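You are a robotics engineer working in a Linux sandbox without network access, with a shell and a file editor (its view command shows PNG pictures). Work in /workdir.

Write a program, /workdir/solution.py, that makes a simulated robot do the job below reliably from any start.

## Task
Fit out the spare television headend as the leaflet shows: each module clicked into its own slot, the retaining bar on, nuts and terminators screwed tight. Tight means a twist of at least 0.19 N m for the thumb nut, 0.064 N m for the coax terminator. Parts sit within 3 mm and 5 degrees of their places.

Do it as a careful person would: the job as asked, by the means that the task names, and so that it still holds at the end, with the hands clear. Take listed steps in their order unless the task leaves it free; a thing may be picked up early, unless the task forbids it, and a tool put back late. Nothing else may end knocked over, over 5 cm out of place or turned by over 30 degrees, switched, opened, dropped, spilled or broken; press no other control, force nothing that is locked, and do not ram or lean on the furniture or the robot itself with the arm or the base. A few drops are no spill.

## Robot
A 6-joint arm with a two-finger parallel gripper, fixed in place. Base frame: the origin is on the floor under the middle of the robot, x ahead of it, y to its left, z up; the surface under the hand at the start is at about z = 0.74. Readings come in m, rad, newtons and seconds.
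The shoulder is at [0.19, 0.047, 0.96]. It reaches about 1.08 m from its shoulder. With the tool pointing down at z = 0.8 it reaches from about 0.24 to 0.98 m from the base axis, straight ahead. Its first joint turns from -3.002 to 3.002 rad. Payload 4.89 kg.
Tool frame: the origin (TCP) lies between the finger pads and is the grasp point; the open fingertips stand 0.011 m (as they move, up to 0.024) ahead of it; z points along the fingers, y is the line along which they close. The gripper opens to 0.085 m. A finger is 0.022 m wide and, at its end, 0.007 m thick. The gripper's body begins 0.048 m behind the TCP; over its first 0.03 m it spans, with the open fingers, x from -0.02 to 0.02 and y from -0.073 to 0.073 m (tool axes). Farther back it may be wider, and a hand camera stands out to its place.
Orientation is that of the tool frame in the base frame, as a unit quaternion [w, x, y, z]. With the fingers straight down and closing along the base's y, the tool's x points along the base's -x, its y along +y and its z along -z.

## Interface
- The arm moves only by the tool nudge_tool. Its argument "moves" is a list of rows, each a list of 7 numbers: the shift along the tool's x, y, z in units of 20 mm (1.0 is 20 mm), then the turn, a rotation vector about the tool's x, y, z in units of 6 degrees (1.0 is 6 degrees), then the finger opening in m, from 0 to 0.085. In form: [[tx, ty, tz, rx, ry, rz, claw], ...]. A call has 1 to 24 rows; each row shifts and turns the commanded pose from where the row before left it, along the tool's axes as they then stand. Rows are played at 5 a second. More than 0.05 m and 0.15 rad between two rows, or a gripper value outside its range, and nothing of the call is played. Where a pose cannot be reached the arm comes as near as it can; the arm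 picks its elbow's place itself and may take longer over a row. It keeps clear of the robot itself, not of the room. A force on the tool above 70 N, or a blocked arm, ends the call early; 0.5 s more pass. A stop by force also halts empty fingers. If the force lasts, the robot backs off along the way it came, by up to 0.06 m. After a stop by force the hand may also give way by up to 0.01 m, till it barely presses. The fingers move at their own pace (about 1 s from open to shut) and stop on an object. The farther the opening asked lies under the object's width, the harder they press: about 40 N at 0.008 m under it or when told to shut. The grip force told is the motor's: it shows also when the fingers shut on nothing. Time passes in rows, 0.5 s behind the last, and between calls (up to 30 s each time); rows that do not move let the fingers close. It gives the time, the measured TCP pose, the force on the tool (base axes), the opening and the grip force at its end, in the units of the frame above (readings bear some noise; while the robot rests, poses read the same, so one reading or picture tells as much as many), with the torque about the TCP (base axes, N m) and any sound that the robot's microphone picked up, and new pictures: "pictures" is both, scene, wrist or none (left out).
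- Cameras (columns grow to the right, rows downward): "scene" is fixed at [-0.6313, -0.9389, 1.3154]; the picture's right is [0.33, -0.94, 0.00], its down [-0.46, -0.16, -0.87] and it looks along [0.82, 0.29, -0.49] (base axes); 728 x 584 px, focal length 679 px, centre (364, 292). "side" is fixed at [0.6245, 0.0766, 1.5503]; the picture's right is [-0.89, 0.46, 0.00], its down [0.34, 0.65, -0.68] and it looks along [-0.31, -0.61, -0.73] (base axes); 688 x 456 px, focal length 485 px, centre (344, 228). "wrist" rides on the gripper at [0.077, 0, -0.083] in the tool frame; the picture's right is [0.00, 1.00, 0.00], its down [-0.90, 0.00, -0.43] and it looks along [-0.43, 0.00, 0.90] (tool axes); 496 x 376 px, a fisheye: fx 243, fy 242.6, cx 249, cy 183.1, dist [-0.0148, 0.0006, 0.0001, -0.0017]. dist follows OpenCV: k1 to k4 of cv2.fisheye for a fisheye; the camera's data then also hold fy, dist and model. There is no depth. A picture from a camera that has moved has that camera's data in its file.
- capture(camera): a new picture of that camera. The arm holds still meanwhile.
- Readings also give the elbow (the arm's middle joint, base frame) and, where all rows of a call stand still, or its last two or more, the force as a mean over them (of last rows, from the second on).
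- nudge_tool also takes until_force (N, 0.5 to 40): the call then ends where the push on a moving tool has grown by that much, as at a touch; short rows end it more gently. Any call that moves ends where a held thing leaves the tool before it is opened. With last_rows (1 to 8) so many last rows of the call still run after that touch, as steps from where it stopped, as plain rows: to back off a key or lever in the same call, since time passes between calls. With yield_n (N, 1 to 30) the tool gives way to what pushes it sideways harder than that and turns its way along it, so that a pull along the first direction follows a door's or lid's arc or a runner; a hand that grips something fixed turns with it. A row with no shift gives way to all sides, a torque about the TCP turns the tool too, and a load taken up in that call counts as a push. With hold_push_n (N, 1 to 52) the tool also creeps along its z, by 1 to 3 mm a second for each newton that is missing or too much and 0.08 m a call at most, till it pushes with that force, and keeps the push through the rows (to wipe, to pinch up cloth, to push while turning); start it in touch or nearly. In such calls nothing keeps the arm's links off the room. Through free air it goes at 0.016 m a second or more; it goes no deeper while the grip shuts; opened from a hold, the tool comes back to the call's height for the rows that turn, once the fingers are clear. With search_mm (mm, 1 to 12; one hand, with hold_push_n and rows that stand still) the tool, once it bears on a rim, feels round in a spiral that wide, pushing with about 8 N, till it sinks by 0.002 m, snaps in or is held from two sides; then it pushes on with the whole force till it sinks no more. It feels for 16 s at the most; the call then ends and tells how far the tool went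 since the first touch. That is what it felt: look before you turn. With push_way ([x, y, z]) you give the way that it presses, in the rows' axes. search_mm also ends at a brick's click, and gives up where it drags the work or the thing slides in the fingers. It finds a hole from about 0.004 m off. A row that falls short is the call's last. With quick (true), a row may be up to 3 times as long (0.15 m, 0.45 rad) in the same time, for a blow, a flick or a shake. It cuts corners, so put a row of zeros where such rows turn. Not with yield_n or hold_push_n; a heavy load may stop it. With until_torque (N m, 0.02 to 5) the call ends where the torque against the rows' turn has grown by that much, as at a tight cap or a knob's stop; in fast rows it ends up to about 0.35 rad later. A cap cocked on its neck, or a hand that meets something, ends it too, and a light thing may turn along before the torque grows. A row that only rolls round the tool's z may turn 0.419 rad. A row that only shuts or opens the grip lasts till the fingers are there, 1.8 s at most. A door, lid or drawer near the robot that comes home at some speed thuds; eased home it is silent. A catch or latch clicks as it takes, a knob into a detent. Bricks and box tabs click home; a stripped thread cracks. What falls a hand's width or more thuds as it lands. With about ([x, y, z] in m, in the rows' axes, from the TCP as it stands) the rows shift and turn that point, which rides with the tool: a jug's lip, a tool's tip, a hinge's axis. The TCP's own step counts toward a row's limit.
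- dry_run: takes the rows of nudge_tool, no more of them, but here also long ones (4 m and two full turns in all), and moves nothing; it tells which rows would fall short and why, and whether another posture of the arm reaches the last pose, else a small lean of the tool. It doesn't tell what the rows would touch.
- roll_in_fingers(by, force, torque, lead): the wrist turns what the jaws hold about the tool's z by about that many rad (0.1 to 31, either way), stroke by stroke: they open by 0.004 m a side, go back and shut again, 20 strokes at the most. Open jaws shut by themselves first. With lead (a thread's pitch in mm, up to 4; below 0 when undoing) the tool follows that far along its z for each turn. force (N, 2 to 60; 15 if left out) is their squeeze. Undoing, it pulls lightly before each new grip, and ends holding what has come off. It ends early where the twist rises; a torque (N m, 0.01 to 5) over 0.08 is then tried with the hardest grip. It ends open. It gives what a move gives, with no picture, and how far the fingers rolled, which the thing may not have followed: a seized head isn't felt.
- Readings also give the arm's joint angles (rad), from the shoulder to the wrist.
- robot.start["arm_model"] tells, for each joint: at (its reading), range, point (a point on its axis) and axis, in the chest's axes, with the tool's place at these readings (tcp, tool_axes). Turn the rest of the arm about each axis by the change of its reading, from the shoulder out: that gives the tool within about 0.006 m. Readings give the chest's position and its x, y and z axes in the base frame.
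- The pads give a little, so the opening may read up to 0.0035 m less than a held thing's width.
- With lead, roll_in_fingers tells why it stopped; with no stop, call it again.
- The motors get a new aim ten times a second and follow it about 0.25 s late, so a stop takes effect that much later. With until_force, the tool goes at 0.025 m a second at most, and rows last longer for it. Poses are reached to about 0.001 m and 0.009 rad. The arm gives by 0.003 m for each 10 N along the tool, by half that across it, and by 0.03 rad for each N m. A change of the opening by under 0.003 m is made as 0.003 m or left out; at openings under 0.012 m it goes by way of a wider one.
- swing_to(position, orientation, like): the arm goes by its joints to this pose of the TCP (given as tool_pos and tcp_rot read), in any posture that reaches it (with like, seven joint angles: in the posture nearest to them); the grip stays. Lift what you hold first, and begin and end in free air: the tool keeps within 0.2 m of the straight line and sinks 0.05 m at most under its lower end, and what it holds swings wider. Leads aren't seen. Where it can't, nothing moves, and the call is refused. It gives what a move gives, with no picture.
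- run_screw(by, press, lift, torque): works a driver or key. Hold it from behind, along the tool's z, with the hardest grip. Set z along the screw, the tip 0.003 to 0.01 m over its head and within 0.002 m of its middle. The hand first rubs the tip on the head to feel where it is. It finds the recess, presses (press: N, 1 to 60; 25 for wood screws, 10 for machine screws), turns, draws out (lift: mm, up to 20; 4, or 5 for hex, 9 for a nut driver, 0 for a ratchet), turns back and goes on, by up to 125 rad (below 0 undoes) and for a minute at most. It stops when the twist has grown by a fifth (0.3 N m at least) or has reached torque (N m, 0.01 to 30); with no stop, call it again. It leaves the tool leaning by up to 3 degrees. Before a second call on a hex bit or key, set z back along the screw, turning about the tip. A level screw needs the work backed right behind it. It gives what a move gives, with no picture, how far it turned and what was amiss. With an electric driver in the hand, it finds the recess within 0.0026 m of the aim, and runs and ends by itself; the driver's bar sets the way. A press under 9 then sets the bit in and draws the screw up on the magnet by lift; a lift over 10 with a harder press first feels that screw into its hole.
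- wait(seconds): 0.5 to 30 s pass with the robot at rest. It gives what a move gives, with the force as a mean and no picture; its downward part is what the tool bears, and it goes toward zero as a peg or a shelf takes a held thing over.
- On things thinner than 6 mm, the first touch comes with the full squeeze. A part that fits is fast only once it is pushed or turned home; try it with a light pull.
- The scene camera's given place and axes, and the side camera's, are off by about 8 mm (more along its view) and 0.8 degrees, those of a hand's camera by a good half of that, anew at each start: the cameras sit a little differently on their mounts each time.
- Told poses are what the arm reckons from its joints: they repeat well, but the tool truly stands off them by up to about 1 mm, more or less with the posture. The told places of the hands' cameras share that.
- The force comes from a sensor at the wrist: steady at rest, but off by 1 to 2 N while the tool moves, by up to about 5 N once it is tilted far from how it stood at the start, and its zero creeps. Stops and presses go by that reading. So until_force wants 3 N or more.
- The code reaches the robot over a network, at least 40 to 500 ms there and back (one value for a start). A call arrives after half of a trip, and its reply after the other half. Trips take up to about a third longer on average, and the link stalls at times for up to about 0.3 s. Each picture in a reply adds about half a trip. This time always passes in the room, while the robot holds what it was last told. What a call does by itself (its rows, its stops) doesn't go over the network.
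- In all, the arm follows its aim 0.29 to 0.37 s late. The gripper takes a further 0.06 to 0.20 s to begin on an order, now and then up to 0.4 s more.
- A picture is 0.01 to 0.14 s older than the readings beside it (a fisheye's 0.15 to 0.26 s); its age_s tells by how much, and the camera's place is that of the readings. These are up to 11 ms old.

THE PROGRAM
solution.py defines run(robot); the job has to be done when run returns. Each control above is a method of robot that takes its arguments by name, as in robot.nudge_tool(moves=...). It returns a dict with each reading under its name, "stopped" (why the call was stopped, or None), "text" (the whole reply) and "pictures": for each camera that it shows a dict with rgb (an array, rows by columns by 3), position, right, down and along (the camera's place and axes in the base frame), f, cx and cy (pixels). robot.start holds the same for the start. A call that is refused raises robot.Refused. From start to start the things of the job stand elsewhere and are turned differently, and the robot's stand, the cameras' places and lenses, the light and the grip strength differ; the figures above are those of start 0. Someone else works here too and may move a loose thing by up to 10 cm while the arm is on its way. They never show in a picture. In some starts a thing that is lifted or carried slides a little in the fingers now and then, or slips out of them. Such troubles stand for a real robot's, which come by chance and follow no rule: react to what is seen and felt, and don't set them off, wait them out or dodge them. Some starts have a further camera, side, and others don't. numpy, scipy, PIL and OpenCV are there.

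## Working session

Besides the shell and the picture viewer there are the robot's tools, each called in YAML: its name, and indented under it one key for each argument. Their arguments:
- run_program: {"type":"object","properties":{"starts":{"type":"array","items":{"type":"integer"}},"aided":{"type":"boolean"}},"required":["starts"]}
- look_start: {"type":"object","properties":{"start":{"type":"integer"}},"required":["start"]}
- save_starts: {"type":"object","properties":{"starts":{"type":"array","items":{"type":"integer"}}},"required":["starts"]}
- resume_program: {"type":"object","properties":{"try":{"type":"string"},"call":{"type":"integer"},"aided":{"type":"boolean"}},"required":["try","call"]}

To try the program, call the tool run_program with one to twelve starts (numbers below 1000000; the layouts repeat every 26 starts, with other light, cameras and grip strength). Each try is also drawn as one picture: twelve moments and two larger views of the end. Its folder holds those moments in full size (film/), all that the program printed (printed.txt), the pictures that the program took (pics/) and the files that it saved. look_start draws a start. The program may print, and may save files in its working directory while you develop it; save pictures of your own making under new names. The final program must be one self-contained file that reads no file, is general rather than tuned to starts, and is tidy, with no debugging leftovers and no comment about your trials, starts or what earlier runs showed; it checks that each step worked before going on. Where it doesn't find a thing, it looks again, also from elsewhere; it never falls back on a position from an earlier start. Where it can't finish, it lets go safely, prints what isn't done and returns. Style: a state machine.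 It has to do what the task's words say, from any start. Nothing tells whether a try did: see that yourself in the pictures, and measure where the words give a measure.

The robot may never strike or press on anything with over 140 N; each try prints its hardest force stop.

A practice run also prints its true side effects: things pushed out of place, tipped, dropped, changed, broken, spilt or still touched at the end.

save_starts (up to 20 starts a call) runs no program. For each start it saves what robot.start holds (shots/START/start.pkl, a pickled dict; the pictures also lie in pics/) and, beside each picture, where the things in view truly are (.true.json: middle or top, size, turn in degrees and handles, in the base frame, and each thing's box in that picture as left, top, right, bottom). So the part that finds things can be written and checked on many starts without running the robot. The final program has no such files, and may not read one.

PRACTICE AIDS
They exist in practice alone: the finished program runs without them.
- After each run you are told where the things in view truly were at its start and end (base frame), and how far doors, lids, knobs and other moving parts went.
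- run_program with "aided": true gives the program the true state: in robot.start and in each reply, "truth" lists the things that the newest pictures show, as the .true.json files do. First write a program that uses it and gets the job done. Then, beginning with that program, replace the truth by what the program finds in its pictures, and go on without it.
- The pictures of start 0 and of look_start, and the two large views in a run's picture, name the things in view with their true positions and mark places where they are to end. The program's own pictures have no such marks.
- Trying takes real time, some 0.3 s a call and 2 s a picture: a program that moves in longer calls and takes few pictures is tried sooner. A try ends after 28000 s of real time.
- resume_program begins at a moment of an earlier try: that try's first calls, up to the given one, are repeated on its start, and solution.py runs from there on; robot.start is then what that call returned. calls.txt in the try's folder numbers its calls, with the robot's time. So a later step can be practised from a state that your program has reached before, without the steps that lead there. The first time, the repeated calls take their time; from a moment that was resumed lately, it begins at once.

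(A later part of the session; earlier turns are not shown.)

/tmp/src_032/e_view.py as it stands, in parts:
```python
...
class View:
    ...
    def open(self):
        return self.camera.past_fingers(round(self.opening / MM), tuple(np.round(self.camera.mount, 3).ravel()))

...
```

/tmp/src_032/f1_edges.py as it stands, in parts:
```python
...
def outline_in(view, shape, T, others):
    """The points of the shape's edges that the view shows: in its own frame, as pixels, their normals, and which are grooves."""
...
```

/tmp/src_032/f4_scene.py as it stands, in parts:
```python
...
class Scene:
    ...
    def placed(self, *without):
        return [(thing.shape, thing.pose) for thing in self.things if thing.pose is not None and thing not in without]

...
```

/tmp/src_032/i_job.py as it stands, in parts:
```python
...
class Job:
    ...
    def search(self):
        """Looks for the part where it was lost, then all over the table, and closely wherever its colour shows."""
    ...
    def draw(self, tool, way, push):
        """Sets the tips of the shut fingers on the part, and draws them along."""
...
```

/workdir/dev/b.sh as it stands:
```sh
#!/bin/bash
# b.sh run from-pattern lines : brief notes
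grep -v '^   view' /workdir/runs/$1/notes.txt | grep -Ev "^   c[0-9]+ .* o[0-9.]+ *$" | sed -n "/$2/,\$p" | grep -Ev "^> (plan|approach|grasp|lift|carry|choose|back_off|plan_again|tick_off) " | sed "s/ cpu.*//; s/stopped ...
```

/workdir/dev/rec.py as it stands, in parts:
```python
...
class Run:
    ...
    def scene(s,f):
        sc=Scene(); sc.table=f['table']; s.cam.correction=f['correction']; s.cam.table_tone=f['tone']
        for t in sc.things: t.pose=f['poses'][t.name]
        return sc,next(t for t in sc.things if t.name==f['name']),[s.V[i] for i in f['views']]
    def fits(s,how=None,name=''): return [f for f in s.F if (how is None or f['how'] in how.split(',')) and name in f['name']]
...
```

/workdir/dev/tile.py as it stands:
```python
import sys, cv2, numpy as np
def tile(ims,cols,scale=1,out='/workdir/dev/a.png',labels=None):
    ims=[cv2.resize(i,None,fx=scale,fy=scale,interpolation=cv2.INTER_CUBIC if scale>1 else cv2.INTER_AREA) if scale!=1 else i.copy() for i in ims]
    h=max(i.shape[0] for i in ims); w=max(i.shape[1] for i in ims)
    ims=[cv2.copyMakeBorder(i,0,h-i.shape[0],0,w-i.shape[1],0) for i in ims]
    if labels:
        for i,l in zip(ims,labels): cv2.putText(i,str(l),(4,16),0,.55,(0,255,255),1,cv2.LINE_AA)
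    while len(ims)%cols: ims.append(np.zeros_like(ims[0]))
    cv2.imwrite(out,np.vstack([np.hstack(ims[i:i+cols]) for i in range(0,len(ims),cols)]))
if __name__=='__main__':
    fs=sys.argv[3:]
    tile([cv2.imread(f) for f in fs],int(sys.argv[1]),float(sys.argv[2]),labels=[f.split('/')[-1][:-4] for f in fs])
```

```bash
cd /workdir && python - <<'EOF'
import glob,re,numpy as np
for f in sorted(glob.glob('runs/0[12]*/notes.txt')+glob.glob('runs/03*/notes.txt')):
    L=open(f).read().split('\n')
    for i,l in enumerate(L):
        if l.startswith('!!') and 'slipped' in l and ('nut' in l or 'terminator' in l):
            # last call
            j=i
            while not re.match(r'   c\d+ ',L[j]): j-=1
            p=np.array(eval(re.search(r' p(\[[^\]]*\])',L[j]).group(1)))
            k=i
            while not L[k].startswith('> '): k-=1
            st=L[k].split()[1]
            k2=k
            while 'plan cost' not in L[k2] and 'from hand' not in L[k2]: k2-=1
            plan=L[k2].strip()
            # next grasp call
            n=i; searches=0
            while n<len(L) and not L[n].startswith('> grasp') and not L[n].startswith('> take_to'):
                searches+=L[n].startswith('> search'); n+=1
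            q=None
            if n<len(L):
                m=n+1;cs=[]
                while m<len(L) and not L[m].startswith('> '):
                    if re.match(r'   c\d+ ',L[m]): cs.append(L[m])
                    m+=1
                if cs: q=np.array(eval(re.search(r' p(\[[^\]]*\])',cs[-1]).group(1)))
            print(f.split('/')[1],l[3:19],st,'z',int(p[2]-740),'dist',None if q is None else int(np.linalg.norm((q-p)[:2])),'searches',searches,plan[:40])
EOF
```

```text
015_start32 left thumb nut:  carry z 156 dist 31 searches 1 plan cost 2.81 stops 2 grasp 24 w25 lift
018_start36 left thumb nut:  find_chassis_again z 287 dist 88 searches 1 plan cost 0.46 stops 0 grasp 0 w25 lift 
018_start40 left thumb nut:  find_chassis_again z 274 dist 54 searches 1 plan cost 0.46 stops 0 grasp 0 w25 lift 
018_start41 left thumb nut:  find_chassis_again z 286 dist 102 searches 1 plan cost 0.46 stops 0 grasp 0 w25 lift 
020_start53 front terminator put_down z 26 dist 31 searches 1 plan cost 2.08 stops 1 grasp 19 w15 lift
020_start54 left thumb nut:  carry z 164 dist 201 searches 1 plan cost 0.45 stops 0 grasp 0 w25 lift 
020_start54 rear terminator: carry z 240 dist None searches 1 plan cost 2.91 stops 2 grasp 15 w20 lift
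020_start56 rear terminator: carry z 61 dist 64 searches 1 plan cost 2.48 stops 2 grasp 14 w20 lift
020_start57 rear terminator: carry z 148 dist 34 searches 1 plan cost 1.89 stops 1 grasp 18 w15 lift
020_start60 front terminator carry z 113 dist 52 searches 1 plan cost 0.67 stops 0 grasp 0 w15 lift 
020_start60 rear terminator: carry z 54 dist 166 searches 1 plan cost 1.88 stops 1 grasp 3 w15 lift 
021_start90 front terminator carry z 61 dist 29 searches 1 plan cost 2.52 stops 2 grasp 14 w20 lift
021_start94 rear terminator: carry z 159 dist 77 searches 1 from hand cost 1.15 stops 1 swing 0
023_start105 front terminator put_down z 36 dist 23 searches 1 plan cost 1.88 stops 1 grasp 3 w15 lift 
023_start108 left thumb nut:  carry z 88 dist 62 searches 1 plan cost 0.45 stops 0 grasp 0 w25 lift 
023_start110 rear terminator: carry z 58 dist 60 searches 1 plan cost 2.48 stops 2 grasp 14 w20 lift
023_start112 front terminator carry z 250 dist 160 searches 1 plan cost 1.90 stops 1 grasp 18 w15 lift
023_start112 rear terminator: carry z 112 dist 211 searches 1 plan cost 1.88 stops 1 grasp 3 w15 lift 
023_start113 front terminator carry z 197 dist 151 searches 1 plan cost 1.88 stops 1 grasp 3 w15 lift 
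025_start119 rear terminator: carry z 151 dist 26 searches 1 plan cost 2.49 stops 2 grasp 29 w20 lift
025_start120 front terminator carry z 88 dist 102 searches 1 plan cost 3.21 stops 2 grasp 8 w15 lift 
025_start120 rear terminator: lift z 44 dist 35 searches 1 plan cost 1.88 stops 1 grasp 18 w15 lift
025_start124 left thumb nut:  carry z 137 dist 137 searches 1 plan cost 1.58 stops 1 grasp 1 w25 lift 
025_start124 front terminator lift z 49 dist 2 searches 1 plan cost 1.88 stops 1 grasp 3 w15 lift 
025_start124 front terminator lift z 49 dist 1 searches 1 plan cost 1.88 stops 1 grasp 3 w15 lift 
025_start132 rear terminator: lift z 55 dist 2 searches 1 plan cost 2.91 stops 2 grasp 15 w20 lift
027_start126 front terminator carry z 103 dist 109 searches 1 plan cost 1.90 stops 1 grasp 3 w15 lift 
027_start133 rear terminator: carry z 164 dist 69 searches 1 plan cost 0.67 stops 0 grasp 0 w15 lift 
027_start145 rear terminator: lift z 48 dist 6 searches 1 plan cost 1.88 stops 1 grasp 3 w15 lift 
027_start145 rear terminator: carry z 152 dist 153 searches 1 plan cost 1.88 stops 1 grasp 3 w15 lift 
```

```bash
cd /workdir && cat runs/032_start154/printed.txt runs/032_start157/printed.txt; cat dev/build.py | head -70; echo '{"start":["power"]}' > dev/cfg.json && python dev/build.py dev
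```

```text
power module: the chassis is not in sight
power module: the chassis is not in sight
power module: the chassis is not in sight
power module: the chassis is not in sight
right thumb nut: it is not where it was
right thumb nut: it is not where it was
front terminator: it slipped out of the fingers
The headend is fitted out.
fan module: it slipped out of the fingers
fan module: the chassis is not in sight
rear terminator: it has swung in the fingers
The headend is fitted out.
"""build.py dev|final: writes /workdir/solution.py"""
import sys,re,json
ORDER='a_geom b_shape c_models d_space e_view f1_edges f2_kinds f3_search f4_scene h_plan g_arm i_job'.split()
dev=sys.argv[1]=='dev'
out=[open('/workdir/src/head.txt').read().rstrip('\n')+'\n']
for name in ORDER:
    lines=open(f'/workdir/src/{name}.py').read().split('\n')
    lines=[l for l in lines if not (l.endswith('# BUILD-DROP') and (not dev or l.startswith('from ')))]
    text='\n'.join(lines).strip('\n')+'\n'
    out.append(text if name=='a_geom' else '\n\n'+text)
    if dev and name=='a_geom':
        out.append('\n\n'+open('/workdir/src/tracing.py').read().replace('from a_geom import *\n',''))
text=''.join(out)
if dev:
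    text+='''

import os
CFG=%r
def run(robot):
    only = CFG.get(os.getcwd().split('start')[-1])
    class Partial(Job):
        def choose(self):
            if not any(not p.done and any(w in p.name for w in only) for p in self.scene.parts): return self.finish
            parts = self.scene.parts
            self.scene.parts = [p for p in parts if any(w in p.name for w in only)]
            state = Job.choose(self)
            self.scene.parts = parts
            return state
        def plan(self):
            if 'DRAG' in only and not hasattr(self.part, 'dragged'):
                self.part.dragged = True
                return self.drag
            if 'TIP' in only and not hasattr(self.part, 'dragged'):
                self.part.dragged = True
                return self.tip_over
            return Job.plan(self)
    (Partial if only else Job)(robot).run()
'''%json.load(open('/workdir/dev/cfg.json'))
open('/workdir/solution.py','w').write(text)
compile(text,'solution.py','exec'); print(len(text.split('\n')),'lines')
2406 lines
```

run_program:
  starts: [154]
  aided: true

```text
start 154: the program ran to its end; ended at 2241 s after 502 calls; force stops 0; side effects: none; picture: runs/033_start154/film.png
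truly, at the start (base frame, m): retaining bar middle [0.451, -0.443, 0.747], turned -133.0 degrees; power module middle [0.138, -0.633, 0.763], turned -180.0 degrees; fan module middle [0.263, -0.982, 0.758], turned 85.0 degrees; channel card middle [0.853, -0.398, 0.799], turned -117.0 degrees; channel card middle [0.734, -0.39, 0.799], turned -117.0 degrees; channel card middle [0.873, -0.357, 0.799], turned -117.0 degrees; channel card middle [0.796, -0.267, 0.799], turned -117.0 degrees; channel card middle [0.832, -0.44, 0.799], turned -117.0 degrees; channel card middle [0.775, -0.308, 0.799], turned -117.0 degrees; blank filler middle [0.858, -0.199, 0.752], turned 118.0 degrees; thumb nut middle [0.262, -0.464, 0.748], turned 2.0 degrees; thumb nut middle [0.223, -0.784, 0.748], turned -101.0 degrees; coax terminator middle [0.252, -0.726, 0.747], turned -167.0 degrees; coax terminator middle [0.501, -0.749, 0.747], turned -12.0 degrees
truly, at the end (base frame, m): retaining bar middle [0.497, -0.53, 0.843], turned -135.0 degrees; power module middle [0.604, -0.482, 0.806], turned -135.0 degrees; fan module middle [0.445, -0.641, 0.806], turned -135.0 degrees; channel card middle [0.578, -0.509, 0.805], turned -135.0 degrees; channel card middle [0.56, -0.527, 0.805], turned -135.0 degrees; channel card middle [0.541, -0.545, 0.805], turned -135.0 degrees; channel card middle [0.523, -0.564, 0.805], turned -135.0 degrees; channel card middle [0.505, -0.582, 0.805], turned -135.0 degrees; channel card middle [0.486, -0.6, 0.805], turned -135.0 degrees; blank filler middle [0.468, -0.619, 0.809], turned -135.0 degrees; thumb nut middle [0.602, -0.425, 0.858], turned -78.0 degrees; thumb nut middle [0.39, -0.636, 0.858], turned -155.0 degrees; coax terminator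 middle [0.38, -0.686, 0.845], turned -76.0 degrees; coax terminator middle [0.41, -0.715, 0.845], turned -149.0 degrees; headend chassis middle [0.509, -0.58, 0.799], turned -135.0 degrees; module stand middle [0.348, -0.84, 0.758], turned -135.0 degrees
power module: the chassis is not in sight
power module: the chassis is not in sight
power module: the chassis is not in sight
front terminator: the fingers did not close on it
The headend is fitted out.
```

```bash
cd /workdir; echo '{}' > dev/cfg.json; W=190 dev/b.sh 033_start154 'inspect power' 75; tail -2 runs/033_start154/notes.txt; grep '^> ' runs/033_start154/notes.txt | awk '{print $NF, $(NF-1), $2, $3}' | awk 'NR%25==0' | head -20
```

```text
> inspect power module t153
  follow power module 0.80 at[299,-224,21] tilt90 moved 2.6 TRUE[1.1,0.6,1.3]
  level power module 1.00 at[299,-224,23] tilt89 moved 0.0 TRUE[1.5,0.1,-0.8]
  plan cost 0.74 stops 0 grasp 21 w36 lift 0.025
  confirm power module 0.75 at[299,-224,22] tilt89 moved 1.4 TRUE[0.7,0.4,0.0]
  level power module 1.00 at[299,-224,23] tilt89 moved 0.0 TRUE[1.2,0.3,-0.8]
   c40 p[190.1,-648.1,779.9] d[0.3,-0.6,-0.2] F[-0.1,-1.0,1.4] o0.054 {uf6}  
   c42 p[189.8,-647.9,804.9] d[-0.0,-0.4,-0.2] F[0.5,-0.3,-2.1] o0.0359 {uf15}  
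  held power module 0.77 at[-135,-3,183] tilt0 slid[-0.1,0.8,-1.6][-0.3,-0.4,0.3] TRUE[1.7,0.0,0.9]
  sight chassis 0.52 at[0,0,59] tilt0 moved 0.1 TRUE[2.3,0.4,-0.8]
> find_chassis_again power module t229
  follow chassis 0.30 at[0,0,59] tilt0 moved 396.5 TRUE[1.9,0.2,-0.7]
  find chassis 0.23 at[-220,0,59] tilt0 moved 220.6 TRUE[-153.4,-155.3,-0.7]
!! power module: the chassis is not in sight
   c50 p[430.9,-585.2,1041.1] d[0.8,-0.3,-0.6] F[1.0,-0.6,-4.0] o0.0359 {uf15}  
  from hand cost 0.97 stops 0 swing 0
  held power module 0.76 at[-137,-2,181] tilt0 slid[0.2,0.1,-0.0][-0.0,-0.3,-0.1] TRUE[2.0,-0.5,1.0]
  sight chassis 0.52 at[0,0,59] tilt0 moved 0.4 TRUE[2.4,0.3,-0.8]
> find_chassis_again power module t271
  follow chassis 0.30 at[0,0,59] tilt0 moved 396.4 TRUE[2.0,0.3,-0.7]
  find chassis 0.26 at[140,89,59] tilt0 moved 496.1 TRUE[38.3,162.0,-0.9]
!! power module: the chassis is not in sight
   c57 p[430.6,-584.7,1040.6] d[1.0,0.1,-0.8] F[0.4,0.8,-4.4] o0.0359 {uf15}  
  from hand cost 1.51 stops 0 swing 0
  held power module 0.78 at[-136,-2,181] tilt0 slid[-0.1,-0.3,-0.1][-0.0,-0.0,-0.0] TRUE[2.1,0.2,1.1]
  sight chassis 0.52 at[0,0,59] tilt0 moved 0.1 TRUE[2.3,0.4,-0.8]
> find_chassis_again power module t312
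  follow chassis 0.31 at[0,0,59] tilt0 moved 396.3 TRUE[2.1,0.3,-0.7]
  find chassis 0.31 at[-306,44,59] tilt0 moved 695.3 TRUE[-245.9,-184.7,-0.8]
!! power module: the chassis is not in sight
   c64 p[430.5,-585.5,1041.6] d[0.6,-0.4,-0.1] F[0.6,-0.2,-4.2] o0.0359 {uf15}  
  from hand cost 2.11 stops 0 swing 0
  held power module 0.77 at[-136,-2,181] tilt0 slid[0.4,-0.0,-0.1][-0.0,-0.1,0.1] TRUE[2.7,-0.2,0.7]
  sight chassis 0.98 at[0,-1,59] tilt0 moved 1.2 TRUE[2.7,0.0,-0.8]
> insert power module t353
   c68 p[602.5,-502.5,938.7] d[0.6,0.0,-1.0] F[-2.9,-0.3,-5.3] o0.0359 {uf6}  
   c69 p[602.9,-502.3,916.5] d[1.0,0.2,-1.2] F[-3.3,-0.5,-4.1] o0.0359 {uf13}  
  guides at (0, 0)
   c70 p[602.6,-503.0,862.9] d[0.7,-0.5,-1.8] F[-3.4,-0.3,-4.6] o0.0359 {uf20}  
> press power module t372
   c75 p[612.8,-493.3,883.0] d[1.0,-0.2,22.3] F[0.8,0.7,3.1] o0.0 {uf25} STOP {'heard': 'snap'}
  press 0.3 snap
> inspect orange card t384
  follow orange card 0.75 at[-372,115,59] tilt1 moved 1.1 TRUE[2.3,0.9,-0.4]
  level orange card 1.00 at[-372,115,59] tilt0 moved 0.0 TRUE[2.4,0.8,-0.6]
  plan cost 1.28 stops 0 grasp 36 w12 lift 0.050
  confirm orange card 0.59 at[-372,114,59] tilt0 moved 1.0 TRUE[2.7,0.3,-0.3]
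  level orange card 1.00 at[-372,115,59] tilt0 moved 0.0 TRUE[2.2,0.8,-0.6]
   c84 p[856.1,-402.4,859.9] d[-0.2,-0.8,-0.0] F[0.8,-0.1,-0.4] o0.0281 {uf6}  
   c86 p[857.2,-402.3,910.6] d[0.9,-0.7,0.7] F[0.4,0.2,-1.9] o0.0119 {uf15}  
  sight chassis 1.00 at[0,0,59] tilt0 moved 0.4 TRUE[1.9,0.3,-0.8]
  held orange card 0.92 at[-98,-1,180] tilt0 slid[-0.3,-1.0,1.1][-0.2,0.2,-0.0] TRUE[1.4,0.1,0.2]
  sight chassis 0.95 at[0,0,59] tilt0 moved 0.2 TRUE[2.4,0.5,-0.9]
> insert orange card t428
   c90 p[580.7,-512.8,947.7] d[0.8,-0.4,-0.6] F[0.5,-0.3,-1.8] o0.0119 {uf6}  
   c91 p[580.7,-512.7,926.0] d[0.8,-0.3,-0.3] F[0.9,0.0,-1.0] o0.0119 {uf13}  
  guides at (0, 0)
   c92 p[581.1,-512.9,873.4] d[1.2,-0.5,5.1] F[0.5,4.6,9.3] o0.0119 {uf20}  
> press orange card t448
   c97 p[585.9,-519.9,882.8] d[0.3,-0.6,22.1] F[0.7,0.9,4.2] o0.0 {uf25} STOP {'heard': 'snap'}
  press 0.1 snap
> inspect blue card t458
  follow blue card 0.85 at[-293,25,58] tilt1 moved 2.0 TRUE[2.1,0.6,0.2]
  level blue card 1.00 at[-294,25,59] tilt0 moved 0.0 TRUE[1.9,0.3,-0.6]
  plan cost 0.10 stops 0 grasp 40 w36 lift 0.050
  confirm blue card 0.73 at[-293,25,59] tilt0 moved 1.3 TRUE[1.9,1.0,-0.3]
  level blue card 1.00 at[-294,25,59] tilt0 moved 0.0 TRUE[1.9,0.4,-0.6]
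   c106 p[744.8,-396.6,855.5] d[-0.3,0.2,-0.5] F[0.6,-0.2,0.5] o0.054 {uf6}  
   c108 p[744.9,-396.9,905.6] d[-0.2,-0.1,-0.4] F[-0.1,0.6,-1.8] o0.0359 {uf15}  
  held blue card 0.77 at[-72,-2,181] tilt1 slid[0.1,0.1,1.3][0.1,-1.1,-0.1] TRUE[1.9,0.6,-0.1]
  sight chassis 0.82 at[1,0,59] tilt0 moved 0.8 TRUE[2.4,1.0,-0.9]
> insert blue card t500
   c111 p[567.1,-538.7,944.4] d[0.1,-0.4,0.1] F[0.4,-0.5,-1.6] o0.0359 {uf6}  
   c112 p[567.2,-538.0,921.4] d[0.2,0.3,-0.9] F[-0.0,-0.1,-1.5] o0.0359 {uf13}  
  guides at (0, 0)
   c460 t2240.8 n9 p[410.6,-716.1,1053.3] d[0.1,-0.6,0.1] r[0,0,0] F[1.2,-0.4,0.8] o0.0332   
> finish chassis t2241 w3134
w489 t372 press power
w689 t542 approach white
w926 t751 press purple
w1115 t902 carry blank
w1337 t1097 grasp retaining
w1822 t1421 grasp right
w2297 t1776 carry front
w2815 t2108 carry rear
```

```bash
cd /workdir && cat dev/show.py | head -50; cat dev/rec.py | head -60
```

```text
# show.py run how name first count [scale] [cols] [margin]
from rec import *
R=Run(sys.argv[1]); F=R.fits(sys.argv[2],sys.argv[3])[int(sys.argv[4]):][:int(sys.argv[5])]
scale=float(sys.argv[6]) if len(sys.argv)>6 else 2; cols=int(sys.argv[7]) if len(sys.argv)>7 else 3; margin=int(sys.argv[8]) if len(sys.argv)>8 else 25
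ims=[];lab=[]
for f in F:
    if f['pose'] is None: continue
    p=R.pics(f,scale,margin); ims+=p; lab+=[f"{f['how']} {f['merit']:.2f} v{i}" for i in f['views']]
tile(ims,cols,1,labels=lab)
import sys,glob,pickle,time; sys.path.insert(0,'/workdir/src'); sys.path.insert(0,'/workdir/dev')
from i_job import *
from tile import tile
from data import draw
LOG.on='print'
def records(run):
    f=open(f'/workdir/runs/{run}/log.pkl','rb')
    while True:
        try: yield pickle.load(f)
        except Exception: return
class Run:
    def __init__(s,run):
        s.V={}; s.F=[]; s.cam=None; s.truth={}
        for r in records(run):
            if r['kind']=='view':
                p=dict(r['pic']); p['rgb']=cv2.imdecode(p['rgb'],1)
                s.cam=s.cam or Camera(p,r['tool']); v=s.V[r['id']]=View(s.cam,p,r['tool'],r['opening']); v.id=r['id']; v.truth=r['truth']; v.call=r['call']
            elif r['kind']=='fit': s.F.append(r)
    def scene(s,f):
        sc=Scene(); sc.table=f['table']; s.cam.correction=f['correction']; s.cam.table_tone=f['tone']
        for t in sc.things: t.pose=f['poses'][t.name]
        return sc,next(t for t in sc.things if t.name==f['name']),[s.V[i] for i in f['views']]
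    def fits(s,how=None,name=''): return [f for f in s.F if (how is None or f['how'] in how.split(',')) and name in f['name']]
    def pics(s,f,scale=2,margin=25):
        sc,t,vs=s.scene(f); return [draw(v,[(t.shape,f['pose'])]+([(t.shape,f['expected'])] if f['expected'] is not None else []),scale,margin) for v in vs]
```

```bash
cd /workdir && cat src/e_view.py src/f1_edges.py src/f3_search.py
```

```text
from d_space import *  # BUILD-DROP


# --------------------------------------------------------------------------------------------
# Pictures of the wrist camera
# --------------------------------------------------------------------------------------------
def camera_pose(picture):
    return frame(picture["position"], picture["down"], picture["along"])


class Camera:
    """The wrist camera: where it is told to sit on the tool, and by how much it truly sits off that."""

    def __init__(self, picture, tool):
        self.told = inv(tool) @ camera_pose(picture)
        self.correction = np.eye(4)
        self.table_tone = None
        self.focal = np.float32([picture["f"], picture.get("fy", picture["f"])])
        self.centre = np.float32([picture["cx"], picture["cy"]])
        self.dist = [float(k) for k in picture["dist"]]
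        self.size = np.array(picture["rgb"].shape[1::-1])
        self.field = 0.98 * self.size[0] / 2
        pixels = np.stack(np.meshgrid(*map(np.arange, self.size)), axis=-1).astype(float)
        flat = (pixels - self.centre) / self.focal
        bent = np.maximum(np.linalg.norm(flat, axis=2), 1e-9)
        angles = np.linspace(0, 1.4, 200)
        angle = np.interp(bent, self.bend(angles), angles)
        self.rays = np.dstack([flat * (np.sin(angle) / bent)[..., None], np.cos(angle)])
        self.lit = np.linalg.norm(pixels - self.centre, axis=2) < self.field

    def bend(self, angle):
        (k1, k2, k3, k4), square = self.dist, angle * angle
        return angle * (1 + square * (k1 + square * (k2 + square * (k3 + square * k4))))

    def project(self, points):
        off = np.sqrt(points[..., 0] ** 2 + points[..., 1] ** 2 + 1e-18)
        bent = self.bend(np.minimum(np.arctan2(off, points[..., 2]), 1.4))
        return points[..., :2] * (bent / off)[..., None] * self.focal + self.centre

    @property
    def mount(self):
        return self.told @ self.correction

    def past_fingers(self, opening_mm, mount):
        """1 for the pixels that show the room, 0 for the fingers and the lens's rim."""
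        fingers = self.cover(Hand.in_mm(opening_mm).shape, inv(np.reshape(mount, (4, 4))))
        return (self.lit & (cv2.dilate(fingers, np.ones((5, 5), np.uint8)) == 0)).astype(np.float32)

    def balance(self, views):
        """Takes the commonest colour in the views for the table's, against which all others are judged."""
        tones = np.vstack([view.tones[(view.open > 0) & (self.rays @ view.pose[2, :3] < -0.6)][::7] for view in views])
        counts, a, b = np.histogram2d(tones[:, 1], tones[:, 2], 120, [(-0.45, 0.45)] * 2)
        i, j = np.unravel_index(cv2.GaussianBlur(counts, (0, 0), 1).argmax(), counts.shape)
        self.table_tone = np.median(tones[np.hypot(tones[:, 1] - a[i:i + 2].mean(), tones[:, 2] - b[j:j + 2].mean()) < 0.025], axis=0)

    def cover(self, shape, T):
        """The pixels that a shape covers, given its pose in the camera's frame."""
        mask = np.zeros(self.size[::-1], np.uint8)
        for patch in shape.patches:
            points = apply(T, patch)
            if points[:, 2].max() > 0:
                hull = cv2.convexHull(np.round(self.project(points) * 8).astype(np.int32))
                cv2.fillConvexPoly(mask, hull, 1, shift=3)
        return mask


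NEUTRAL = (0.055, 0.047)  # the chroma of grey, less the table's
HUES = dict(  # hue and its tolerance in degrees, and the saturation from which it counts
    red=(-3, 12, 0.35), orange=(-38, 12, 0.42), wood=(-58, 11, 0.17), brass=(-77, 9, 0.22), yellow=(-78, 12, 0.52),
    green=(-138, 18, 0.25), teal=(180, 14, 0.25), blue=(130, 20, 0.25), purple=(52, 22, 0.22))


class View:
    def __init__(self, camera, picture, tool, opening):
        self.camera, self.tool, self.opening = camera, tool, opening
        self.told = camera_pose(picture)
        self.picture, self.colours = picture["rgb"], {}

    @property
    def rgb(self):
        return self.picture.astype(np.float32)

    @property
    def open(self):
        return self.camera.past_fingers(round(self.opening / MM), tuple(np.round(self.camera.mount, 3).ravel()))

    @property
    def pose(self):
        return self.told @ self.camera.correction

    @property
    def eye(self):
        return self.pose[:3, 3]

    @property
    def tones(self):
        """Brightness and two chromas, as logarithms."""
        return cv2.transform(np.log(self.rgb + 6), np.array([[1 / 3, 1 / 3, 1 / 3], [1, -1, 0], [0, -1, 1]]))

    def shows(self, colour):
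        """How well each pixel fits a colour, from 0 to 1."""
        if colour not in self.colours:
            self.colours[colour] = (255 * self.judge(colour)).astype(np.uint8)
        return self.colours[colour] / np.float32(255)

    def judge(self, colour):
        if colour == "red frame":
            red = cv2.morphologyEx(np.uint8(self.shows("red") > 0.5), cv2.MORPH_CLOSE, np.ones((3, 3), np.uint8))
            for outline in cv2.findContours(red, cv2.RETR_EXTERNAL, cv2.CHAIN_APPROX_SIMPLE)[0]:
                cv2.fillConvexPoly(red, cv2.convexHull(outline), 1)
            return red
        bright, a, b = cv2.split(cv2.GaussianBlur(self.tones, (0, 0), 0.6) - self.camera.table_tone)
        tinge = np.hypot(a, b)
        if np.mean(tinge < 0.02) > 0.05:
            bright -= np.median(bright[tinge < 0.02])
        a, b = a - NEUTRAL[0], b - NEUTRAL[1]
        saturation = np.hypot(a, b)
        if colour in HUES:
            hue, tolerance, least = HUES[colour]
            off = np.abs(wrap(np.arctan2(b, a) - hue * DEG)) / DEG
            return ramp(saturation, 0.75 * least, 1.25 * least) * ramp(off, 1.5 * tolerance, 0.75 * tolerance)
        grey = ramp(tinge - saturation, -0.02, 0.02)
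        if colour == "table":
            return (1 - grey) * ramp(tinge, 0.08, 0.05) * ramp(bright, -0.9, -0.6) * ramp(bright, 0.25, 0.15)
        if colour == "light":
            return np.maximum(grey, ramp(bright, 0.15, 0.25)) * ramp(saturation, 0.16, 0.08) * ramp(bright, -0.7, -0.25)
        return np.maximum(grey, ramp(bright, -0.6, -0.9)) * ramp(saturation, 0.25, 0.12) * ramp(bright, -0.2, -0.45)

    def edge_distances(self):
        """For six slopes, one map under the other: how far each pixel is from an edge of that slope, in quarter pixels."""
        smooth = cv2.GaussianBlur(self.rgb, (0, 0), 0.8)
        dx, dy = cv2.Sobel(smooth, -1, 1, 0), cv2.Sobel(smooth, -1, 0, 1)
        edges = cv2.Canny(np.int16(dx), np.int16(dy), 16, 36, L2gradient=True) > 0
        slope = np.arctan2(2 * np.sum(dx * dy, axis=2), np.sum(dx * dx - dy * dy, axis=2)) / 2 + np.pi / 2
        apart = [np.uint8(~edges | (np.abs(np.sin(slope - k * 30 * DEG)) > 0.42)) for k in range(6)]
        return np.uint8(np.minimum(255, 4 * np.vstack([cv2.distanceTransform(image, cv2.DIST_L2, 3) for image in apart])))

    def project(self, points):
        return self.camera.project(apply(inv(self.pose), points))

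    def cover(self, shape, T):
        return self.camera.cover(shape, inv(self.pose) @ T)

    def sees(self, points):
        return sample(self.open, self.project(points)) > 0.99


def sample(image, pixels, smooth=cv2.INTER_LINEAR):
    """The image's values at any array of pixels; zero outside."""
    count = pixels.size // 2
    grid = np.zeros((count // 256 + 1, 256, 2), np.float32)
    grid.reshape(-1, 2)[:count] = pixels.reshape(-1, 2)
    values = cv2.remap(image, grid, None, smooth).reshape(-1, *image.shape[2:])
    return values[:count].reshape(pixels.shape[:-1] + image.shape[2:])
from e_view import *  # BUILD-DROP


# --------------------------------------------------------------------------------------------
# Fine poses, from a shape's edges
# --------------------------------------------------------------------------------------------
def sight(eye, points, placed, grow):
    """The share of the way from the eye to each point that is free of the placed shapes."""
    share = np.ones(len(points))
    rays = unit(points - eye)
    for shape, T in placed:
        back = inv(T)
        for prism in shape.prisms:
            offset = apply(T, prism.middle[:3, 3]) - eye
            along = np.maximum(rays @ offset, 0)
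            near = offset @ offset - along ** 2 < (np.linalg.norm(prism.half) + grow) ** 2
            if near.any():
                share[near] = np.minimum(share[near], prism.entry(apply(back, eye), apply(back, points[near]), grow))
    return share


def outline_in(view, shape, T, others):
    """The points of the shape's edges that the view shows: in its own frame, as pixels, their normals, and which are grooves."""
    eye = apply(inv(T), view.eye)
    pixel = np.linalg.norm(eye - shape.centre) / view.camera.focal[0]
    points, along, _, _ = shape.edge_points(eye, *shape.outline(eye, 3 * pixel))
    grooves = shape.grooves[np.sum(unit(eye - shape.grooves[:, 0]) * shape.grooves[:, 2], axis=1) > pixel / (1.7 * MM)]
    grooves = grooves[sight(eye, grooves[:, 0] + MM * grooves[:, 2], [(shape, np.eye(4))], MM / 2) == 1]
    dark = np.repeat([False, True], [len(points), len(grooves)])
    points, along = np.vstack([points, grooves[:, 0]]), np.vstack([along, grooves[:, 1]])
    world = apply(T, points)
    pixels = view.project(world)
    tangent = view.project(apply(T, points + along * pixel)) - pixels
    keep = view.sees(world) & (np.linalg.norm(tangent, axis=1) > 0.2)
    keep &= np.all((pixels > 4) & (pixels < view.camera.size - 5), axis=1)
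    keep[keep] = sight(view.eye, world[keep] + 2 * MM * unit(view.eye - world[keep]), others, 0.5 * MM) == 1
    return points[keep], pixels[keep], unit(tangent[keep]) @ [[0, 1], [-1, 0]], dark[keep]


def nearest_edges(view, pixels, normals, dark, reach):
    """How far along each normal the picture has an edge, or a dark line, and how clear that is, from 0 to 1."""
    if len(pixels) == 0:
        return np.zeros(0), np.zeros(0)
    steps = np.arange(-reach - 2.5, reach + 2.51, 0.25)
    lines = pixels[:, None] + steps[:, None] * normals[:, None]
    beside = (normals @ [[0, 1], [-1, 0]])[:, None]
    profile = sample(view.rgb, np.array([lines - beside, lines, lines + beside]), cv2.INTER_CUBIC).mean(axis=0)
    slope = np.linalg.norm(profile[:, 10:-6] - profile[:, 6:-10], axis=2)
    trough = np.sum(np.minimum(profile[:, 16:], profile[:, :-16]) - profile[:, 8:-8], axis=2) * 0.7
    slope = cv2.GaussianBlur(np.where(dark[:, None], trough, slope), (7, 1), 1.5)
    before, at, after, steps = slope[:, :-2], slope[:, 1:-1], slope[:, 2:], steps[9:-9]
    merit = np.where((at >= before) & (at > after), at * np.exp(-0.85 * (steps / reach) ** 2), 0)
    best = np.arange(len(pixels)), merit.argmax(axis=1)
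    a, b, c = before[best], at[best], after[best]
    offset = steps[best[1]] + 0.125 * (a - c) / np.minimum(a - 2 * b + c, -1e-6)
    return np.clip(offset, -reach, reach), np.where(merit[best] > 0, np.clip((b - 5) / 15, 0, 1), 0)


def red_rim(view, pixels, normals, _, reach):
    """The same for the outermost of the pixels and the rim of the chassis's red, which no other edge is mistaken for."""
    if len(pixels) < 3:
        return np.zeros(len(pixels)), np.zeros(len(pixels))
    hull = cv2.convexHull(np.float32(pixels))
    outermost = np.array([cv2.pointPolygonTest(hull, pixel, True) < 1 for pixel in pixels.tolist()])
    lines = pixels[:, None] + np.linspace(-reach, reach, 41)[:, None] * normals[:, None]
    red = sample(view.shows("red frame"), lines)
    drop = red[:, 0] - red[:, -1]
    return np.sign(drop) * (2 * red.mean(axis=1) - 1) * reach, outermost * np.abs(drop) * sample(view.open, lines).min(axis=1)


def fit_edges(shape, T, views, others, spread, axes=None, reaches=(3, 2, 1.5, 1.2), mount_spread=None, edges=nearest_edges):
    """Moves a pose until the shape's edges lie on those of the pictures.

    `spread` is how far the pose may plausibly shift (mm) and turn (degrees) along the frame `axes`.
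    With `mount_spread` the camera's seat on the tool is corrected too.
    Returns the pose and the share of the edges that were found in place.
    """
    camera = views[0].camera
    axes = shift(*apply(T, shape.centre)) if axes is None else axes
    local, seat = inv(axes) @ T, camera.correction
    scale = np.array(list(spread) + list(mount_spread or [])) * np.resize([MM] * 3 + [DEG] * 3, 12 if mount_spread else 6)

    def poses(x):
        d = x * scale
        return axes @ pose(d[:3], d[3:6]) @ local, seat @ pose(d[6:9], d[9:]) if mount_spread else seat

    x, support = np.zeros(len(scale)), 0.0
    for reach in reaches:
        T, camera.correction = poses(x)
        seen = [(view, *outline_in(view, shape, T, others)) for view in views]
        offset, clear = map(np.concatenate, zip(*[edges(view, *outline, reach) for view, _, *outline in seen]))
        if len(offset) < 8:
            return T, 0.0

        def moved(x):
            T, correction = poses(x)
            return np.concatenate([np.sum((camera.project(apply(inv(view.told @ correction) @ T, points)) - pixels) * normals, axis=1)
                                   for view, points, pixels, normals, _ in seen])

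        J = np.column_stack([moved(x + 1e-3 * e) / 1e-3 for e in np.eye(len(x))])
        step = np.zeros(len(x))
        for _ in range(8):
            weight = clear / (1 + ((J @ step - offset) / (0.3 * reach)) ** 2) / reach
            step = np.linalg.solve(J.T @ (J * weight[:, None]) + np.eye(len(x)), J.T @ (weight * offset) - x)
        x = x + step
        support = np.mean(np.minimum(1, 3 * clear) * (np.abs(J @ step - offset) < 0.8))
    T, camera.correction = poses(x)
    return T, support
from f2_kinds import *  # BUILD-DROP
from tracing import *  # BUILD-DROP


# --------------------------------------------------------------------------------------------
# Rough poses, from a kind's colour and silhouette
# --------------------------------------------------------------------------------------------
CELL = 0.005


def grid(T, half_x, half_y):
    """Points of the plane z = 0 of a frame, a cell apart."""
    x, y = np.meshgrid(np.arange(-half_x, half_x, CELL), np.arange(-half_y, half_y, CELL))
    return apply(T, np.dstack([x, y, 0 * x]))


class Sighting:
    """Where one view shows a colour, and how far it sees before known things, or `alike` coloured ones, bar the way."""

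    def __init__(self, view, colour, others=(), alike=()):
        rays = view.camera.rays[1::3, 1::3]
        ends = apply(view.pose, 3 * rays.reshape(-1, 3))
        depth = 3 * sight(view.eye, ends, others, MM) * (sight(view.eye, ends, alike, 2.5 * MM) == 1)
        depth = cv2.resize(np.float32(depth).reshape(rays.shape[:2]), view.camera.size, interpolation=cv2.INTER_NEAREST)
        self.view, self.back = view, inv(view.pose)
        self.layers = np.dstack([view.shows(colour), view.open, depth])

    def at(self, points):
        """For points in the camera's frame: whether the view sees them, and whether it sees the colour there."""
        colour, free, depth = np.moveaxis(sample(self.layers, self.view.camera.project(points)), -1, 0)
        seen = free * (np.einsum("...i,...i", points, points) < (depth + 4 * MM) ** 2)
        return seen, seen * colour

    def areas(self, poses, facets):
        """For each pose of a surface: the area of its silhouette, of what is in sight, and of the colour in that."""
        points, normals = (np.float32(part) for part in facets)
        poses = np.float32(self.back @ poses)
        turn, origin = poses[:, :3, :3], poses[:, None, :3, 3]
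        placed = points @ turn.transpose(0, 2, 1) + origin
        facing = -(np.sum(points * normals, axis=1) + (origin @ turn)[:, 0] @ normals.T)
        area = np.maximum(facing, 0) / np.sqrt(np.einsum("...i,...i", placed, placed))
        return [np.sum(area * part, axis=1) for part in (1, *self.at(placed))]

    def edges(self, poses, creases):
        """For each pose of a shape: the length of its edges in sight, and of those that lie near the picture's."""
        points, steps, faces = (np.float32(part) for part in creases[:3])
        poses = np.float32(self.back @ poses)
        turn, origin = poses[:, :3, :3], poses[:, None, :3, 3]
        placed = points @ turn.transpose(0, 2, 1) + origin
        front = sum(np.sum(points * normals, axis=1) + (origin @ turn)[:, 0] @ normals.T < 0 for normals in faces.transpose(1, 0, 2))
        camera = self.view.camera
        pixels = camera.project(placed)
        du, dv = np.moveaxis(camera.project(placed + steps @ turn.transpose(0, 2, 1)) - pixels, -1, 0)
        length = np.sqrt(du * du + dv * dv) * ((front == 1) | ((front == 2) & ~creases[3])) * self.at(placed)[0]
        pixels[..., 1] += np.round(np.arctan2(dv, du) / (30 * DEG)) % 6 * camera.size[1]
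        near = 1 / (1 + sample(self.view.edge_distances, pixels) / np.float32(8))
        return length.sum(axis=1), np.sum(length * near, axis=1)


def glow(sightings, points):
    """The share of the views that see the colour at each point."""
    seen, coloured = sum((np.array(s.at(np.float32(apply(s.back, points)))) for s in sightings), np.zeros((2, *points.shape[:-1]), np.float32))
    return coloured / (seen + 0.3)


def likeness(kind, sightings, poses):
    """For each pose: the overlap of the silhouette and the colour near it, as a share of their union."""
    poses = np.asarray(poses)
    whole, seen, inside = np.sum([s.areas(poses, kind.facets) for s in sightings], axis=0)
    around = np.sum([s.areas(poses, kind.halo)[2] for s in sightings], axis=0)
    return inside / (seen + np.maximum(around - inside, 0) + 0.15 * (whole - seen) + 1e-12)


def rating(kind, sightings, poses):
    seen, near = np.sum([s.edges(poses, kind.creases) for s in sightings], axis=0)
    return np.sqrt(likeness(kind, sightings, poses) + 0.05) * near / (seen + 10)


def nudged(poses, centre, shifts, turns):
    """The poses, each shifted and turned about its centre."""
    out = poses.copy()
    out[:, :3, :3] = Rotation.from_rotvec(turns).as_matrix() @ poses[:, :3, :3]
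    out[:, :3, 3] += (poses - out)[:, :3, :3] @ centre + shifts
    return out


def leaning(shape, poses, table, rng):
    """The poses, each tipped about one of its own axes, with its lowest corner on the table."""
    count = len(poses)
    turns = poses[np.arange(count), :3, rng.integers(3, size=count)] * rng.uniform(-1.2, 1.2, (count, 1))
    poses = nudged(poses, shape.centre, rng.normal(size=(count, 3)) * CELL / 2, turns)
    poses[:, 2, 3] = table - (poses[:, 2, :3] @ shape.corners.T).min(axis=1)
    return poses


SLIDING, TUMBLING = (1, 1, 0, 0, 0, 1), (1, 1, 1, 1, 1, 1)


def climb(kind, sightings, seeds, freedom, rng):
    """Improves the likeliest seeds of each attitude by trial, with the given shifts and turns."""
    scores = np.concatenate([rating(kind, sightings, part) for part in np.array_split(seeds, len(seeds) // 200 + 1)])
    step = np.repeat([0.2 * kind.girth, 0.25 * kind.girth / kind.shape.radius], 3) * freedom
    rounds = 3 * sum(freedom) + 1
    for scale, count in zip(np.geomspace(1, 0.08, rounds), np.linspace(20, 6, rounds).astype(int)):
        best = kind.unlike(seeds, scores, count, 0.4 * kind.girth)
        seeds, scores = seeds[best], scores[best]
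        moves = rng.normal(size=(12 * len(best), 6)) * step * scale * (rng.random((12 * len(best), 6)) < 0.7)
        trials = nudged(np.repeat(seeds, 12, axis=0), kind.shape.centre, moves[:, :3], moves[:, 3:])
        rated = rating(kind, sightings, trials).reshape(-1, 12)
        better = rated.max(axis=1) > scores
        seeds[better] = trials[12 * np.arange(len(best)) + rated.argmax(axis=1)][better]
        scores[better] = rated.max(axis=1)[better]
    return seeds


def patches_of_colour(kind, sightings, floor, heights, allowed=True):
    """Yields the clouds of points over the floor grid that may hold a thing's centre, the likeliest first."""
    points = floor + np.reshape(heights, (-1, 1, 1, 1)) * UP
    layers = glow(sightings, points)
    size = kind.girth / CELL
    peaks = np.array([cv2.GaussianBlur(layer, (0, 0), 0.25 * size) - cv2.GaussianBlur(layer, (0, 0), 0.8 * size) for layer in layers]) * allowed
    while peaks.max() > 0.06:
        peak = np.unravel_index(peaks.argmax(), peaks.shape)
        distance = np.linalg.norm(points[..., :2] - points[peak][:2], axis=-1)
        near = (distance < kind.shape.radius + CELL) & (layers > 0.5 * layers[distance < 0.5 * kind.girth].max())
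        yield points[near], layers[near] ** 3 / np.sum(layers[near] ** 3)
        peaks[distance < kind.girth + CELL] = 0
```

```bash
cd /workdir/dev && OMP_NUM_THREADS=1 python - <<'EOF'
from rec import *
R=Run('033_start154')
F=R.fits('sight','chassis')[:1]+R.fits('follow','chassis')[:1]+R.fits('sight','chassis')[3:4]
ims=[];lab=[]
for f in F:
    sc,t,vs=R.scene(f)
    for v in vs:
        ims.append(draw(v,[(t.shape,f['pose'])],1.3,1000)); lab.append(f"{f['how']} {f['merit']:.2f} v{v.id}")
tile(ims,3,1,labels=lab)
EOF
```

```text
(no output)
```

View /workdir/dev/a.png

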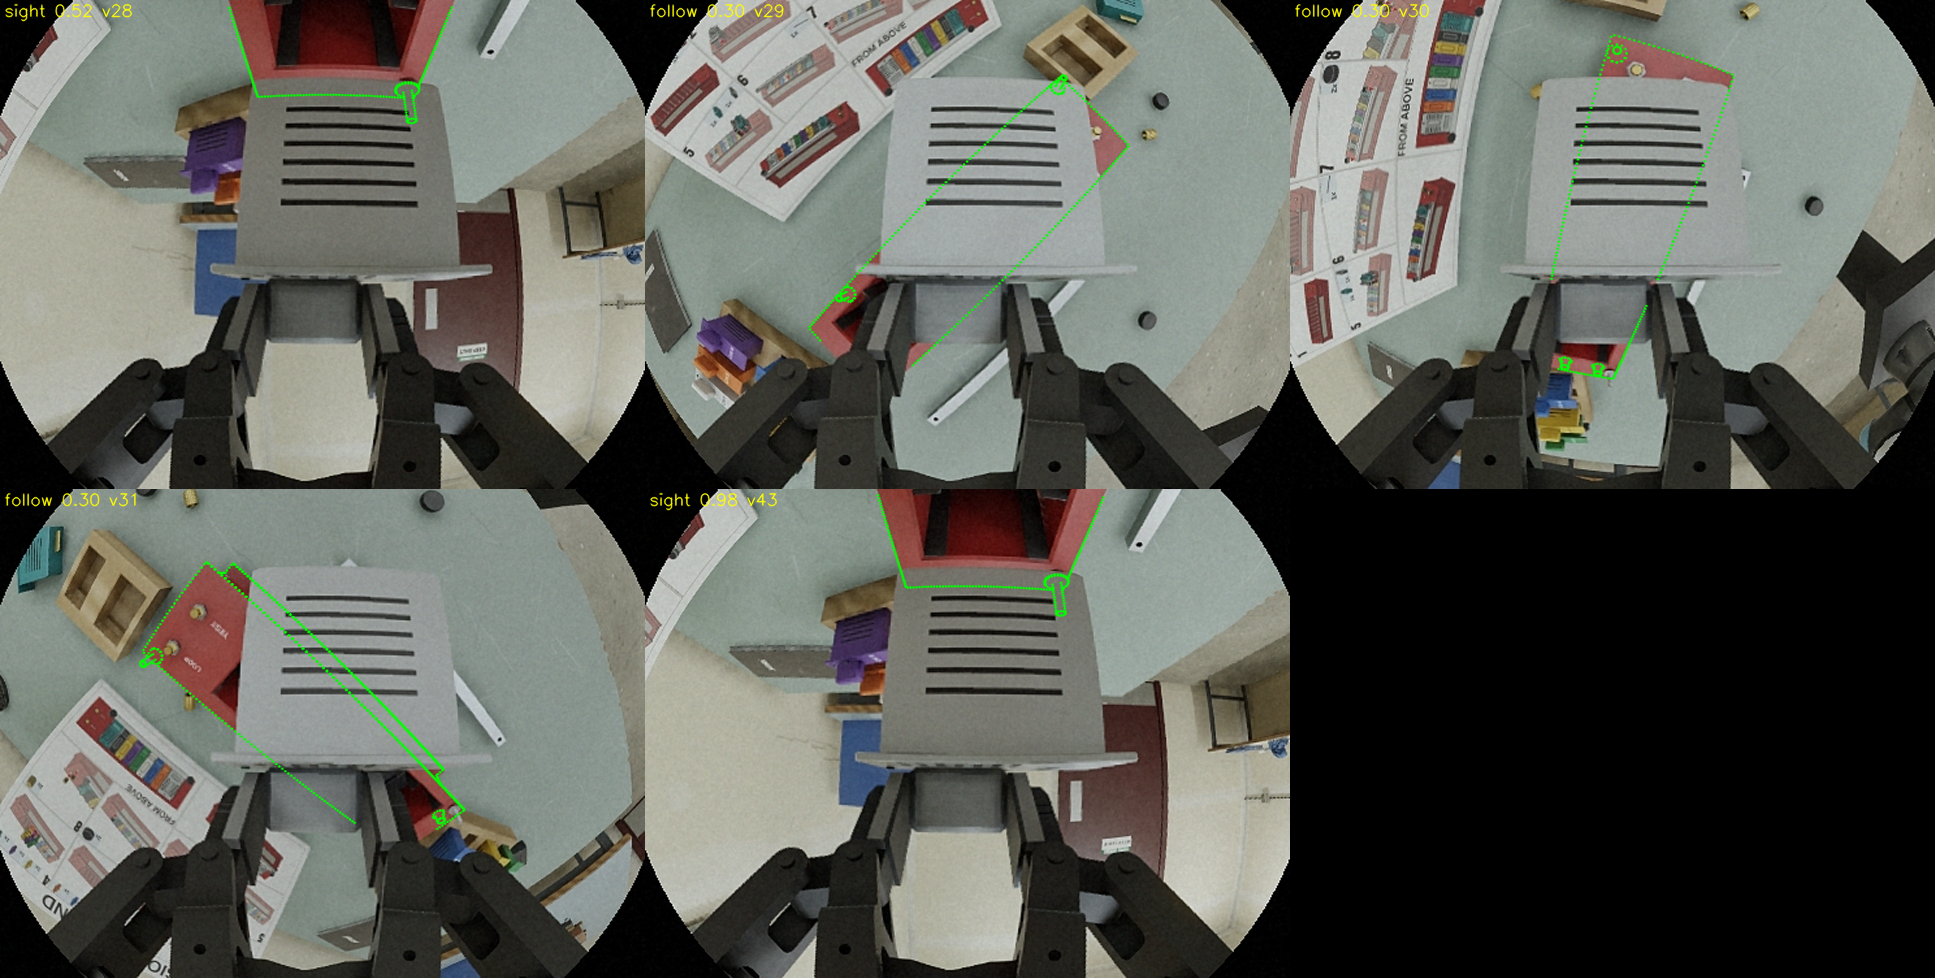

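```bash
cd /workdir && grep -c "> find_chassis_again" runs/0[23]*/notes.txt | grep -v ":0" | tr '\n' ' '; echo; python - <<'EOF'
import glob,re,numpy as np
S=[]
for f in sorted(glob.glob('runs/02[3-9]*/notes.txt')+glob.glob('runs/03*/notes.txt')):
    big=0
    for l in open(f):
        m=re.match(r'  sight chassis ([\d.]+) .*moved ([\d.]+)(?: TRUE\[(.*)\])?',l)
        if m:
            S.append((float(m.group(1)),float(m.group(2))))
            if m.group(3): big=max(big,np.abs(eval('['+m.group(3)+']')).max())
    if big>3.5: print(f,big)
S=np.array(S); print(len(S),np.percentile(S[:,0],[0,0.5,1,2,5,10,50]),np.percentile(S[:,1],[50,90,99,100]))
EOF
grep -h "not where it was" runs/0[23]*/printed.txt | sort | uniq -c | sort -rn | head -20
```

```text
runs/020_start48/notes.txt:1 runs/020_start52/notes.txt:1 runs/020_start53/notes.txt:1 runs/020_start54/notes.txt:1 runs/020_start56/notes.txt:1 runs/020_start57/notes.txt:1 runs/020_start58/notes.txt:1 runs/020_start59/notes.txt:1 runs/020_start62/notes.txt:1 runs/021_start101/notes.txt:1 runs/021_start89/notes.txt:1 runs/021_start90/notes.txt:1 runs/021_start91/notes.txt:1 runs/021_start92/notes.txt:1 runs/021_start93/notes.txt:1 runs/021_start94/notes.txt:1 runs/021_start95/notes.txt:1 runs/021_start96/notes.txt:1 runs/021_start97/notes.txt:1 runs/021_start98/notes.txt:1 runs/021_start99/notes.txt:1 runs/023_start102/notes.txt:1 runs/023_start103/notes.txt:1 runs/023_start104/notes.txt:1 runs/023_start105/notes.txt:1 runs/023_start108/notes.txt:1 runs/023_start109/notes.txt:1 runs/023_start110/notes.txt:1 runs/023_start111/notes.txt:1 runs/025_start114/notes.txt:1 runs/025_start115/notes.txt:1 runs/025_start116/notes.txt:1 runs/025_start117/notes.txt:1 runs/025_start118/notes.txt:1 runs/025_start119/notes.txt:1 runs/025_start120/notes.txt:1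 runs/025_start121/notes.txt:1 runs/025_start122/notes.txt:1 runs/025_start123/notes.txt:1 runs/025_start124/notes.txt:1 runs/025_start132/notes.txt:1 runs/027_start125/notes.txt:1 runs/027_start126/notes.txt:1 runs/027_start127/notes.txt:1 runs/027_start128/notes.txt:1 runs/027_start129/notes.txt:1 runs/027_start130/notes.txt:1 runs/027_start131/notes.txt:1 runs/027_start134/notes.txt:1 runs/027_start145/notes.txt:1 runs/033_start154/notes.txt:4 
623 [0.35   0.37   0.3822 0.39   0.44   0.58   0.93  ] [0.5 1.  1.7 2.9]
      7 rear terminator: it is not where it was
      6 right thumb nut: it is not where it was
      6 power module: it is not where it was
      5 retaining bar: it is not where it was
      4 fan module: it is not where it was
      3 blank filler: it is not where it was
      1 white card: it is not where it was
      1 left thumb nut: it is not where it was
```

```bash
cd /workdir && grep -h -B1 "> find_chassis_again" runs/02[3-9]*/notes.txt runs/03*/notes.txt | grep -v "^--" | paste - - | awk '{print $3, $(NF-4),$(NF-3),$(NF-2)}' | sort | awk '{k=$2" "$3" "$4; a[k]=a[k]" "$1} END{for(k in a) print k, a[k]}' | cut -c1-300; cd dev; OMP_NUM_THREADS=1 python - <<'EOF'
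from rec import *
ims=[];lab=[]
for run in ('033_start154','027_start125','027_start128'):
    R=Run(run)
    F=[f for f in R.fits('sight','chassis')][-6:]
    print([round(f['merit'],2) for f in F])
    F=[f for f in F if f['merit']<0.7][:2]
    for f in F:
        sc,t,vs=R.scene(f)
        v=vs[0]
        im=cv2.resize(v.picture,None,fx=1.3,fy=1.3)
        pts,px,n,d=outline_in(v,t.shape,f['pose'],sc.placed(t))
        for p in px: cv2.circle(im,tuple(np.int32((p+0.5)*1.3)),1,(0,255,0),-1)
        ims.append(im); lab.append(f"{run} {f['merit']:.2f} v{v.id}")
tile(ims,3,1,labels=lab)
EOF
```

```text
find_chassis_again power module  0.52 0.52 0.52
left thumb nut  0.36 0.37 0.37 0.37 0.38 0.39 0.39 0.39 0.40 0.40 0.40 0.41 0.41 0.42 0.42 0.42 0.42 0.43 0.44 0.44 0.44 0.46 0.46 0.46 0.46 0.47 0.47 0.48 0.50 0.54
[np.float32(1.0), np.float32(0.5), np.float32(0.48), np.float32(0.88), np.float32(0.67), np.float32(0.92)]
[np.float32(1.0), np.float32(0.42), np.float32(0.44), np.float32(0.88), np.float32(0.62), np.float32(0.93)]
[np.float32(1.0), np.float32(0.46), np.float32(0.46), np.float32(0.87), np.float32(0.65), np.float32(0.94)]
```

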